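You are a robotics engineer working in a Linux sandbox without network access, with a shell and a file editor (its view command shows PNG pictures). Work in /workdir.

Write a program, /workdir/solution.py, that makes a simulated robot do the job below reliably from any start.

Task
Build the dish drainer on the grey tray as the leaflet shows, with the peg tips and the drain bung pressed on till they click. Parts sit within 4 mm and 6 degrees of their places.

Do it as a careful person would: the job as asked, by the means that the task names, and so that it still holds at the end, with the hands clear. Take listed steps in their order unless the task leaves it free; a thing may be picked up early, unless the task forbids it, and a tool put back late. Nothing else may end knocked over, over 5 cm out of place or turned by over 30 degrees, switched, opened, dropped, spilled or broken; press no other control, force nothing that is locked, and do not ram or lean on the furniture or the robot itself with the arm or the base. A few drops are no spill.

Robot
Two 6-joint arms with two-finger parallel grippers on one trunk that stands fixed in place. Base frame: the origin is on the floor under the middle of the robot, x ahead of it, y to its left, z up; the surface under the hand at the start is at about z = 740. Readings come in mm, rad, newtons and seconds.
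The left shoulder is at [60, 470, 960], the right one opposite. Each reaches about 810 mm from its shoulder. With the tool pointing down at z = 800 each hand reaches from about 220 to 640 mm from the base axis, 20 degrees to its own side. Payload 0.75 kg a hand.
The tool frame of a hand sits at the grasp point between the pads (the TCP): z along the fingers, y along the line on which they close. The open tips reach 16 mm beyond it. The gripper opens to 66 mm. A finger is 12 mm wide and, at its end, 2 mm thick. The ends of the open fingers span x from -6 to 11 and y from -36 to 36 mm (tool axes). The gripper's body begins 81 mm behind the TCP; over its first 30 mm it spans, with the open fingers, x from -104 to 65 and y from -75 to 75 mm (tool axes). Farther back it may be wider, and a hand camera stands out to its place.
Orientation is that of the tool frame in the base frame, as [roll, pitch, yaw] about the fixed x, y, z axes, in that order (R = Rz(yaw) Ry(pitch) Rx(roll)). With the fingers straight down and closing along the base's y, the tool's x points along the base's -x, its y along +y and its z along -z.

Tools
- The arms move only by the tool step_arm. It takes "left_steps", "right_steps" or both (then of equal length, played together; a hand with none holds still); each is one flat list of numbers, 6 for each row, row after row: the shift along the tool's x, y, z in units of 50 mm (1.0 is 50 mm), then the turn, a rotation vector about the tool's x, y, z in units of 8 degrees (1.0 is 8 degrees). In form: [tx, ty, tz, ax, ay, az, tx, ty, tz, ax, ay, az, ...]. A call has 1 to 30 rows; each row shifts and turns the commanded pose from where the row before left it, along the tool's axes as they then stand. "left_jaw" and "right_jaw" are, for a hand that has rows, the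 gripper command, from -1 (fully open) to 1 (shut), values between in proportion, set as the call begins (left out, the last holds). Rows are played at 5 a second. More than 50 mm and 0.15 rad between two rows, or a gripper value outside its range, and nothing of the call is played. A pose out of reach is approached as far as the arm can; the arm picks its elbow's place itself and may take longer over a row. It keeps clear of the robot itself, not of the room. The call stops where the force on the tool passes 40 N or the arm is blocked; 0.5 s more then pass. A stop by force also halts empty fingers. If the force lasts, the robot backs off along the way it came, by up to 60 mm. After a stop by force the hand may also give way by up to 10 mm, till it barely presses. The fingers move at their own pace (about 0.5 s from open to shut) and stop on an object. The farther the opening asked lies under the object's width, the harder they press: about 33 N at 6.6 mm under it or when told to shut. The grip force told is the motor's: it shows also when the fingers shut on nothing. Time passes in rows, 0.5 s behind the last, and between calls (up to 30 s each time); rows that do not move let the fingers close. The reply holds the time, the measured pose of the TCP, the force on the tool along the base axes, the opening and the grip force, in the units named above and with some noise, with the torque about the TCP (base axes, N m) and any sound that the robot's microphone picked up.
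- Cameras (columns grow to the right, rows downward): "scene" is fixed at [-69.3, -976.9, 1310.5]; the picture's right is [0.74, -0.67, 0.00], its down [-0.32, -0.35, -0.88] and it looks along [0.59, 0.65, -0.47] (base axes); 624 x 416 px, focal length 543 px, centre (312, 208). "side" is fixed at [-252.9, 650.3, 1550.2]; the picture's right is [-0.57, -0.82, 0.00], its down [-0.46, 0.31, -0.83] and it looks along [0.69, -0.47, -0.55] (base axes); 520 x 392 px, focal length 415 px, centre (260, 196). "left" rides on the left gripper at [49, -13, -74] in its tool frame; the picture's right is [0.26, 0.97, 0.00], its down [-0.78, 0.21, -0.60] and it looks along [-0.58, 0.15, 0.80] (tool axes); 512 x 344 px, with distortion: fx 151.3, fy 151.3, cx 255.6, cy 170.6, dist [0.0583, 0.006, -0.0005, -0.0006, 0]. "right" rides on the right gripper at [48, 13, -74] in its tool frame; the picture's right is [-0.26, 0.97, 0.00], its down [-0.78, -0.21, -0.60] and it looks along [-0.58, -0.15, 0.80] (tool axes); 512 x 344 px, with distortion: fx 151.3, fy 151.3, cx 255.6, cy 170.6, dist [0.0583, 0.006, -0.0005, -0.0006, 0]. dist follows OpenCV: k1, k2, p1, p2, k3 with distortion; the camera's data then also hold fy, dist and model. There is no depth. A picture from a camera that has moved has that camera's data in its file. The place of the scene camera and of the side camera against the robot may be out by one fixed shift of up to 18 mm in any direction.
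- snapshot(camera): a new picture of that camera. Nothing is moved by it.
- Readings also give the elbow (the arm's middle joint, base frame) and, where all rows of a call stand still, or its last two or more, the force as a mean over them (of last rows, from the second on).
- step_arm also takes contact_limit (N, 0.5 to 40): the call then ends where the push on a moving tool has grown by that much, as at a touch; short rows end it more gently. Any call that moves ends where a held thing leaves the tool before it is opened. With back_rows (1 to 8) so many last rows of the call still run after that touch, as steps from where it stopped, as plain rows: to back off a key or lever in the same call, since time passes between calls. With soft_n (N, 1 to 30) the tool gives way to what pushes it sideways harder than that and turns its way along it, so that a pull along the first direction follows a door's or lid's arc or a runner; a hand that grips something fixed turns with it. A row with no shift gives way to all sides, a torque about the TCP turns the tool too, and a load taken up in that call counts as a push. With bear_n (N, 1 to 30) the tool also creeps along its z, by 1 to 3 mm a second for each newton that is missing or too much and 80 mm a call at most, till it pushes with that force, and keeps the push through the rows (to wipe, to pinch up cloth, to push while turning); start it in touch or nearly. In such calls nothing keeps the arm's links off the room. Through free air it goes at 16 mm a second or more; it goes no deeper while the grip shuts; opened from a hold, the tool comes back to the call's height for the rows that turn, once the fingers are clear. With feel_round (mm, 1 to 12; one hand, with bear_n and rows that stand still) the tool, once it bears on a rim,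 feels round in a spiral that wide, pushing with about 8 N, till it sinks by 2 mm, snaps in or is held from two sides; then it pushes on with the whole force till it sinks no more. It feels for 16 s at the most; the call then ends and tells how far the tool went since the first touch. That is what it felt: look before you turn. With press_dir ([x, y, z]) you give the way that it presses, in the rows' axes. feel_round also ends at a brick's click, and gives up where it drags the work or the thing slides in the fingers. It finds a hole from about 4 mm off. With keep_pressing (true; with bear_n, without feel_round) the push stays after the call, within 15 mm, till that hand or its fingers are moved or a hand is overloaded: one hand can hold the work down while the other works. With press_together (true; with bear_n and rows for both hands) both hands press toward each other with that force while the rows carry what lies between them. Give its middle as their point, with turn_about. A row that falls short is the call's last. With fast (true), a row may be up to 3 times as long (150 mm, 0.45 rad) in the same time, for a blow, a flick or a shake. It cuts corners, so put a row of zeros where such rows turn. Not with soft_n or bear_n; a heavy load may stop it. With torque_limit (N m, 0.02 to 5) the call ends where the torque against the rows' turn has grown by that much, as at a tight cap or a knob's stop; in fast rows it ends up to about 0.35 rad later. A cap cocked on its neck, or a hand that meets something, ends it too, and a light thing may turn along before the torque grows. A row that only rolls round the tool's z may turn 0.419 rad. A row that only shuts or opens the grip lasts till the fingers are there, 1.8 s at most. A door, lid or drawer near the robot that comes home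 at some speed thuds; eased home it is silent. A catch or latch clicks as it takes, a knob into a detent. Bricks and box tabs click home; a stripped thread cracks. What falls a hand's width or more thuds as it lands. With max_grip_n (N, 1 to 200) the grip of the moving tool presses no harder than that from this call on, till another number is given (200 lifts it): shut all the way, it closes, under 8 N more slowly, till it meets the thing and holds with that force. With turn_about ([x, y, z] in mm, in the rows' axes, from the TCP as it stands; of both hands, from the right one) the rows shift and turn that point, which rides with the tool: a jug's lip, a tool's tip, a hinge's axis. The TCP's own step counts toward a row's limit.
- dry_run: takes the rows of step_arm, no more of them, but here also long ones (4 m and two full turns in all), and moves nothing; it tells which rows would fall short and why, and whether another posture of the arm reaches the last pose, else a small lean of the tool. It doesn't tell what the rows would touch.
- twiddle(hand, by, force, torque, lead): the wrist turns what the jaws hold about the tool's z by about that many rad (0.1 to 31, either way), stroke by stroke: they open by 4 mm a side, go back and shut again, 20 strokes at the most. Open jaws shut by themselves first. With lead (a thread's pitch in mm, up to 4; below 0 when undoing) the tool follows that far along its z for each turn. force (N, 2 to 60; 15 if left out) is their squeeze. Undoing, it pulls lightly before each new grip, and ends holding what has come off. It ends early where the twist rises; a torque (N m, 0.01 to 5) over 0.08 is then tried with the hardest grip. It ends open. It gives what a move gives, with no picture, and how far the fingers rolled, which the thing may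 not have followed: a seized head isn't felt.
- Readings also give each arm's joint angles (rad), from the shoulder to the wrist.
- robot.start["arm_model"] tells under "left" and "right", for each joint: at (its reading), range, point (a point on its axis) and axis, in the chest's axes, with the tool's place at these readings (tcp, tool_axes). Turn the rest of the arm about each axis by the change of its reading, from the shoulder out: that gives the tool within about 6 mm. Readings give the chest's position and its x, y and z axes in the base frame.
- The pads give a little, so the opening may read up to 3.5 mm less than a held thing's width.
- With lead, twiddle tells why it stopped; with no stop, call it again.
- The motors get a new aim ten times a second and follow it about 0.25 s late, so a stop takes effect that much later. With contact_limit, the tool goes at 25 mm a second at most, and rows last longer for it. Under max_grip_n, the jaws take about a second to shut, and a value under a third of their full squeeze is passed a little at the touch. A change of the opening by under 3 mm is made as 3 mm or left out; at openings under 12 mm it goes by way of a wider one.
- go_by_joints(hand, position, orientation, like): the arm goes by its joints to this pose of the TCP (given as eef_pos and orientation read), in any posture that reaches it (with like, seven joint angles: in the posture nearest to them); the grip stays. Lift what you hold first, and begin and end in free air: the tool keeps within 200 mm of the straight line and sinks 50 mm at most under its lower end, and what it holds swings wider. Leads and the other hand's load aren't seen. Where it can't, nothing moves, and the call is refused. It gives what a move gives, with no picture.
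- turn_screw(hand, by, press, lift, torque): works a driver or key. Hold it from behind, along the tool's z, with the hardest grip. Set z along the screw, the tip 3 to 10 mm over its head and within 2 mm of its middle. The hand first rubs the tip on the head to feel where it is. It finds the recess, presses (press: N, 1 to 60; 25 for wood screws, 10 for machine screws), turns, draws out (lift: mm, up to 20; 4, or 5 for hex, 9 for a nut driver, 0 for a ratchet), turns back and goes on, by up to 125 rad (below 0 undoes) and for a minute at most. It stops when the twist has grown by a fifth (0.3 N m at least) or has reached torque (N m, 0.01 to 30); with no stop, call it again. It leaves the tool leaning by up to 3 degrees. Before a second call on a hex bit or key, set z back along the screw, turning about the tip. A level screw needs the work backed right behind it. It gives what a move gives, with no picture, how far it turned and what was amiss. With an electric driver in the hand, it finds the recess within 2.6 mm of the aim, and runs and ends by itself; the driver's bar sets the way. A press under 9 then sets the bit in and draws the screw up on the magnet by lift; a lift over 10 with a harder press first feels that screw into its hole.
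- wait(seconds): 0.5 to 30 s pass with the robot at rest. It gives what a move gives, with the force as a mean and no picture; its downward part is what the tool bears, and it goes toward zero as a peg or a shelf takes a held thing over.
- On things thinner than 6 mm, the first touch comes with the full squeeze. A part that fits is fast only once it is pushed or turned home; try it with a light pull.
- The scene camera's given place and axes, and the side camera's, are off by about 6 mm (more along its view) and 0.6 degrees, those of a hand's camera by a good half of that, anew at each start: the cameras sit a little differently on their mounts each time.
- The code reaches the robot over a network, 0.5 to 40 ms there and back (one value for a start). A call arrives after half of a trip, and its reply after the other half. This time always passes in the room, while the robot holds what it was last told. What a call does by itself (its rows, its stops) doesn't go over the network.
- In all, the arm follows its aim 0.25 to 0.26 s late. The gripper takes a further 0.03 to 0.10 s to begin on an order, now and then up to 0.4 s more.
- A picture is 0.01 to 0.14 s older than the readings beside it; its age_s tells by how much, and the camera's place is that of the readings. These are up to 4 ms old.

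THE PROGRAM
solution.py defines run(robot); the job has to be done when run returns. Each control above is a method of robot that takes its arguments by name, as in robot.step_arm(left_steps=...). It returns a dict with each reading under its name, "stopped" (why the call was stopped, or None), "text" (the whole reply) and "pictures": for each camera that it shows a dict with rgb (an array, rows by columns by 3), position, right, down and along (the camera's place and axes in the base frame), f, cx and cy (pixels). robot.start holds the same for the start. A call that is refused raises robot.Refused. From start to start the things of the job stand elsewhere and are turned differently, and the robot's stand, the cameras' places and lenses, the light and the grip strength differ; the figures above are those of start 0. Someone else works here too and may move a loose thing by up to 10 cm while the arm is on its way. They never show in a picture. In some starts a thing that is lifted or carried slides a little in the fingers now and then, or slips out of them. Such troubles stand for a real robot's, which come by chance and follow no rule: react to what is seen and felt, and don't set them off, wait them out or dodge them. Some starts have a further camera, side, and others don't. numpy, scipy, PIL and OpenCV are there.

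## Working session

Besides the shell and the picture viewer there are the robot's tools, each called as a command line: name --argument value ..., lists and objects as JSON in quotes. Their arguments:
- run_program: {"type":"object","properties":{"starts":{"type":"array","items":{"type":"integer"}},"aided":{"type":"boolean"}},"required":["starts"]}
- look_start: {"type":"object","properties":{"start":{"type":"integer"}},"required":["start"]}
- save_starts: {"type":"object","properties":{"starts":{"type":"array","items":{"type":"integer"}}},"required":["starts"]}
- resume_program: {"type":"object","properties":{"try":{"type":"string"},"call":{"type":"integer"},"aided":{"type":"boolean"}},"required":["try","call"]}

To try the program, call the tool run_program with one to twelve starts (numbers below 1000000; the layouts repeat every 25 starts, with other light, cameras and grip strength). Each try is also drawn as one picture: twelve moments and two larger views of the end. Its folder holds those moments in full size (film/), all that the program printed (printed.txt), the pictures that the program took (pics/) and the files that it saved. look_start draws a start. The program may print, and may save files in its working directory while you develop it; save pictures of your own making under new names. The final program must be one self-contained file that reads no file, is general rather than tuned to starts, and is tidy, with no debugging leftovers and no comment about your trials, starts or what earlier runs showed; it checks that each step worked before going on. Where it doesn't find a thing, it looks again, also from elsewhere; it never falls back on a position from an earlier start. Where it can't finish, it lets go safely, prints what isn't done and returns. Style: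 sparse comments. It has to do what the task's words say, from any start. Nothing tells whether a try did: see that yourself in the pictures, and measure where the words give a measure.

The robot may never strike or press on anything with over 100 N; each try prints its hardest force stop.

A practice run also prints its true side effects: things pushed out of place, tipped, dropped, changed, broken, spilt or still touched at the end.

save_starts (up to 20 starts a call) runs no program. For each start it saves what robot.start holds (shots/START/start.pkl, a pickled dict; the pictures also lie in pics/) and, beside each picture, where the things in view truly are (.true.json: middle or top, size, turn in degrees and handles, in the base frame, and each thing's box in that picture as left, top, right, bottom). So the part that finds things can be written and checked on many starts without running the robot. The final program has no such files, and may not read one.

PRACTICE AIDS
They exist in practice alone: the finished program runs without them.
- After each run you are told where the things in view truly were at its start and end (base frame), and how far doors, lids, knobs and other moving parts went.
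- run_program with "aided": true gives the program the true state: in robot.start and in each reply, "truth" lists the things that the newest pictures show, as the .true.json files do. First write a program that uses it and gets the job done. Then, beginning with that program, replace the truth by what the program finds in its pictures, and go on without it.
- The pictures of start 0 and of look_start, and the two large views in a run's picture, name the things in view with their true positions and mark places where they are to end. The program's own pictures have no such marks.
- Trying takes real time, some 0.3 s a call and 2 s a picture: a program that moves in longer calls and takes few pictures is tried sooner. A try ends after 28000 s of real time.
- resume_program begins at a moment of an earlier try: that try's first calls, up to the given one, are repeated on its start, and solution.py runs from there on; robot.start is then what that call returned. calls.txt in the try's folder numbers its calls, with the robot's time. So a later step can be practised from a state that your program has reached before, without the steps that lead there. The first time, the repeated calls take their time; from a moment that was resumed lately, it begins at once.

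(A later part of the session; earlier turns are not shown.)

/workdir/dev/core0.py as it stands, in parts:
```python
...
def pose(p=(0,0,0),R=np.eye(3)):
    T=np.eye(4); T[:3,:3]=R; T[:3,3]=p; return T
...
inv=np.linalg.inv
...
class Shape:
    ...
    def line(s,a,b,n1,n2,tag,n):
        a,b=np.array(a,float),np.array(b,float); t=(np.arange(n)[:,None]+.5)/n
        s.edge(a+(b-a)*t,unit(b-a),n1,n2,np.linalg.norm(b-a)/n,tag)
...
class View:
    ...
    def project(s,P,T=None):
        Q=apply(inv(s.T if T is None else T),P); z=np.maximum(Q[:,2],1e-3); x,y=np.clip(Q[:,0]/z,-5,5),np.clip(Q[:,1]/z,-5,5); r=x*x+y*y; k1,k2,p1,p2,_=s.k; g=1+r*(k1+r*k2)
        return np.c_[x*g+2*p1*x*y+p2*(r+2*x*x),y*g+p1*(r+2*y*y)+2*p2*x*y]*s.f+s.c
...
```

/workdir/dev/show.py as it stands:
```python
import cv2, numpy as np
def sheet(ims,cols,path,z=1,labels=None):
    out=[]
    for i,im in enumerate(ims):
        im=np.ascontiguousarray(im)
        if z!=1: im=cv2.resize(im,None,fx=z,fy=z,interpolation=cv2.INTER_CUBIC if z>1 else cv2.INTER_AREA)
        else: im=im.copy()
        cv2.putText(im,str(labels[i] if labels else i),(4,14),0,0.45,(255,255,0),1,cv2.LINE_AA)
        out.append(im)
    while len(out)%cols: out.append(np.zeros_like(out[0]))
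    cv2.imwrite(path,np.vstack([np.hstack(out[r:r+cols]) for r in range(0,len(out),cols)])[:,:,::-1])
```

View /workdir/dev/v/a.png

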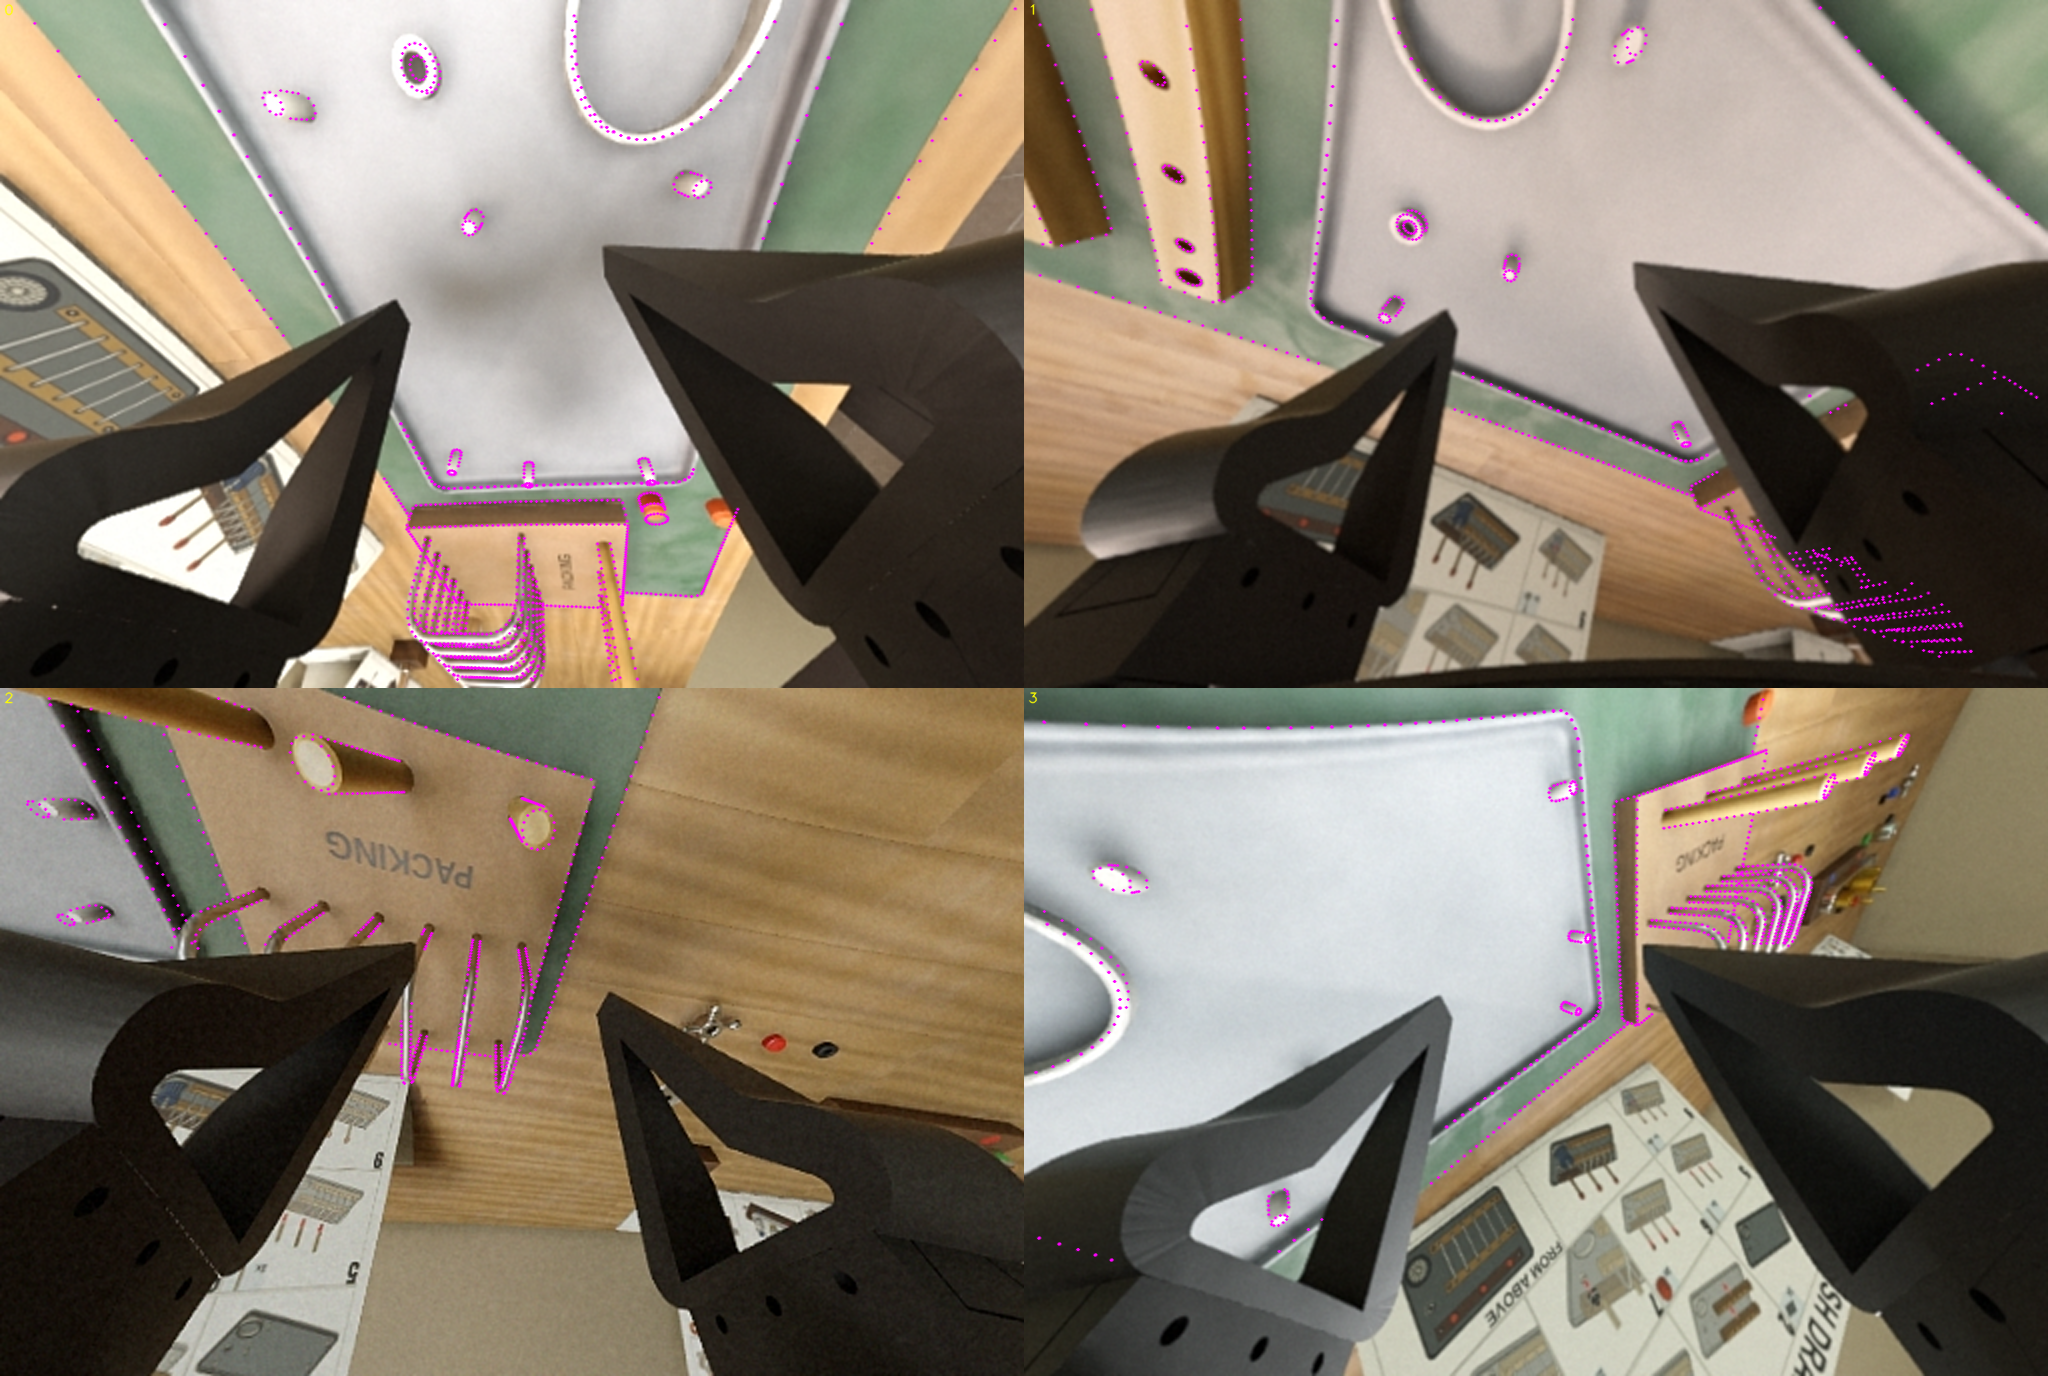

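```bash
cd /workdir
python3 -c "
import sys; sys.path.insert(0,'dev')
from show import *; import pickle
start,log=pickle.load(open('runs/004_start5/log.pkl','rb'))
ims=[]
for i in (24,26,28,30):
    k=i if i<30 else 29
    im=log[k][2]['rgb'].astype(float)/255; im=(im**.55*255).astype(np.uint8)[100:]
    im=cv2.resize(im,None,fx=1.8,fy=1.8,interpolation=cv2.INTER_CUBIC)
    for x in range(0,512,50): cv2.line(im,(int(x*1.8),0),(int(x*1.8),8),(255,0,0)); cv2.putText(im,str(x),(int(x*1.8),22),0,.4,(255,0,0))
    for y in range(100,344,50): cv2.line(im,(0,int((y-100)*1.8)),(8,int((y-100)*1.8)),(255,0,0))
    ims.append(im); print(log[k][3]['right_width'])
sheet(ims,2,'dev/v/a.png')
"
```

```text
66.0
33.0
6.0
0.0
```

View /workdir/dev/v/a.png

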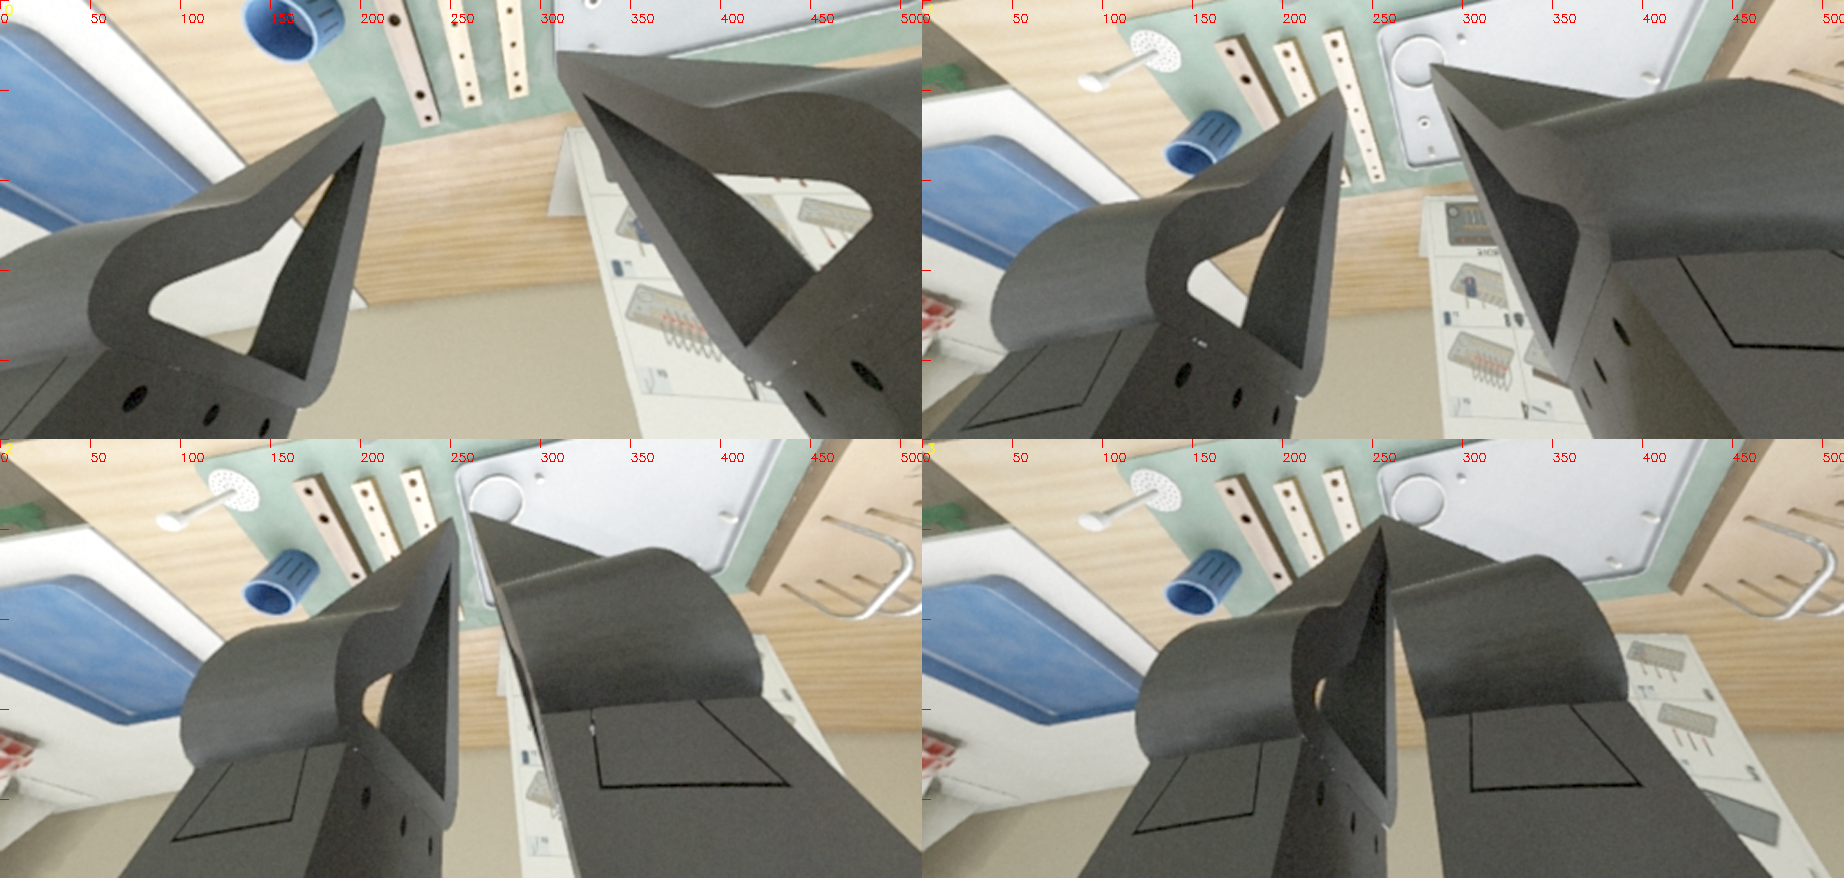

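```bash
cd /workdir; cat > dev/t3.py <<'EOF'
import sys; sys.path.insert(0,'dev')
from core0 import *
from scipy.optimize import least_squares
start,log=pickle.load(open('runs/004_start5/log.pkl','rb'))
v=View(log[24][2])
def mount(s):
    R=np.c_[[-.2588*s,.9659,0],[-.776,-.208*s,-.596],[-.576,-.154*s,.803]]; u,_,w=np.linalg.svd(R); return pose((48.4,13*s,-74),u@w)
for h in ('right','left'):
    Ms=[]
    for i in range(25):
        s=pickle.load(open(f'shots/{i}/start.pkl','rb')); Ms.append(inv(pose(s[h+'_eef_pos'],Rot.from_euler('xyz',s[h+'_orientation']).as_matrix()))@View(s['pictures'][h]).T)
    print(h,np.mean(Ms,0)[:3].round(4).tolist(),np.std(Ms,0)[:3,3])
v.T=mount(1); W=[66,33,6,0]
P={'A':([(376,97),(418,87),(453,79),None],[(557,51),(509,64),(471,72),None]),
'B':([(385,118),(424,107),(459,98),None],[(559,78),(513,86),(474,92),None]),
'knee':([(243,200),(325,183),(397,168),(414,165)],[(712,107),(583,131),(497,147),None]),
'E':([(108,348),(238,320),(348,299),(380,294)],[None,(690,260),(541,273),(503,278)]),
'F':([(305,408),(380,397),(446,390),(468,388)],[(770,383),(645,380),None,None]),
'G':([None,(92,348),(195,328),(230,322)],[None,None,(763,259),(705,260)]),
'win tip':([(364,140),(411,127),(450,122),None],[(582,92),(523,104),None,None]),
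'win back':([(305,380),(381,368),(444,361),(465,359)],[(746,347),(632,348),None,None]),
'bulge':([(88,310),(224,280),(336,250),(370,243)],[None]*4),
'bulge2':([(170,214),(262,200),(355,195),(385,177)],[(810,92),None,None,None]),
'obulge':([None,(69,310),(180,285),(214,275)],[None]*4),
'obulge2':([None,(180,205),(262,188),(285,185)],[None,(825,78),(655,108),(615,115)]),
'oknee':([None,(235,195),(315,178),(343,172)],[(850,68),(705,100),(605,118),(575,123)])}
for k,(L,R) in P.items():
    def res(x):
        o=[]
        for sg,obs in ((-1,L),(1,R)):
            for w,p in zip(W,obs):
                if p: o+=list(v.project(np.array([[x[0],x[3]+sg*(x[1]+w/2),x[2]]]))[0]-((np.array(p)+.5)/1.8-.5+[0,100]))
        return np.r_[o,(x[3]+.8)*.5]
    r=least_squares(res,[10,3,-20,0]); print(k,r.x,np.sqrt(2*r.cost/len(r.fun)).round(1))
EOF
python3 dev/t3.py
```

```text
right [[-0.2558, -0.7759, -0.5767, 48.6706], [0.9667, -0.2055, -0.1524, 12.6552], [-0.0002, -0.5965, 0.8026, -73.7669]] [1.   1.06 0.19]
left [[0.2558, -0.7757, -0.5769, 48.4013], [0.9667, 0.2052, 0.1527, -12.912], [-0.0001, -0.5968, 0.8024, -72.8234]] [0.67 0.52 0.58]
A [ 5.96  0.53 16.46  2.13] 0.5
B [-1.98  0.25 14.43  2.01] 0.9
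knee [ 18.68   5.72 -40.34   2.5 ] 0.6
E [ 18.99   7.19 -60.44   2.83] 1.4
F [-19.82   7.15 -60.24   2.69] 1.0
G [ 19.53  24.76 -60.84   3.01] 2.3
win tip [ 1.02  1.89 -3.04  1.89] 0.7
win back [-17.31   6.79 -56.9    2.42] 0.9
bulge [ 24.31   2.8  -58.29  -0.8 ] 2.3
bulge2 [ 23.93   8.2  -47.49   2.6 ] 3.3
obulge [ 24.74  20.39 -58.6   -0.8 ] 1.6
obulge2 [ 27.45  20.87 -48.92   4.71] 2.0
oknee [ 18.47  22.46 -38.03   2.31] 3.3
```

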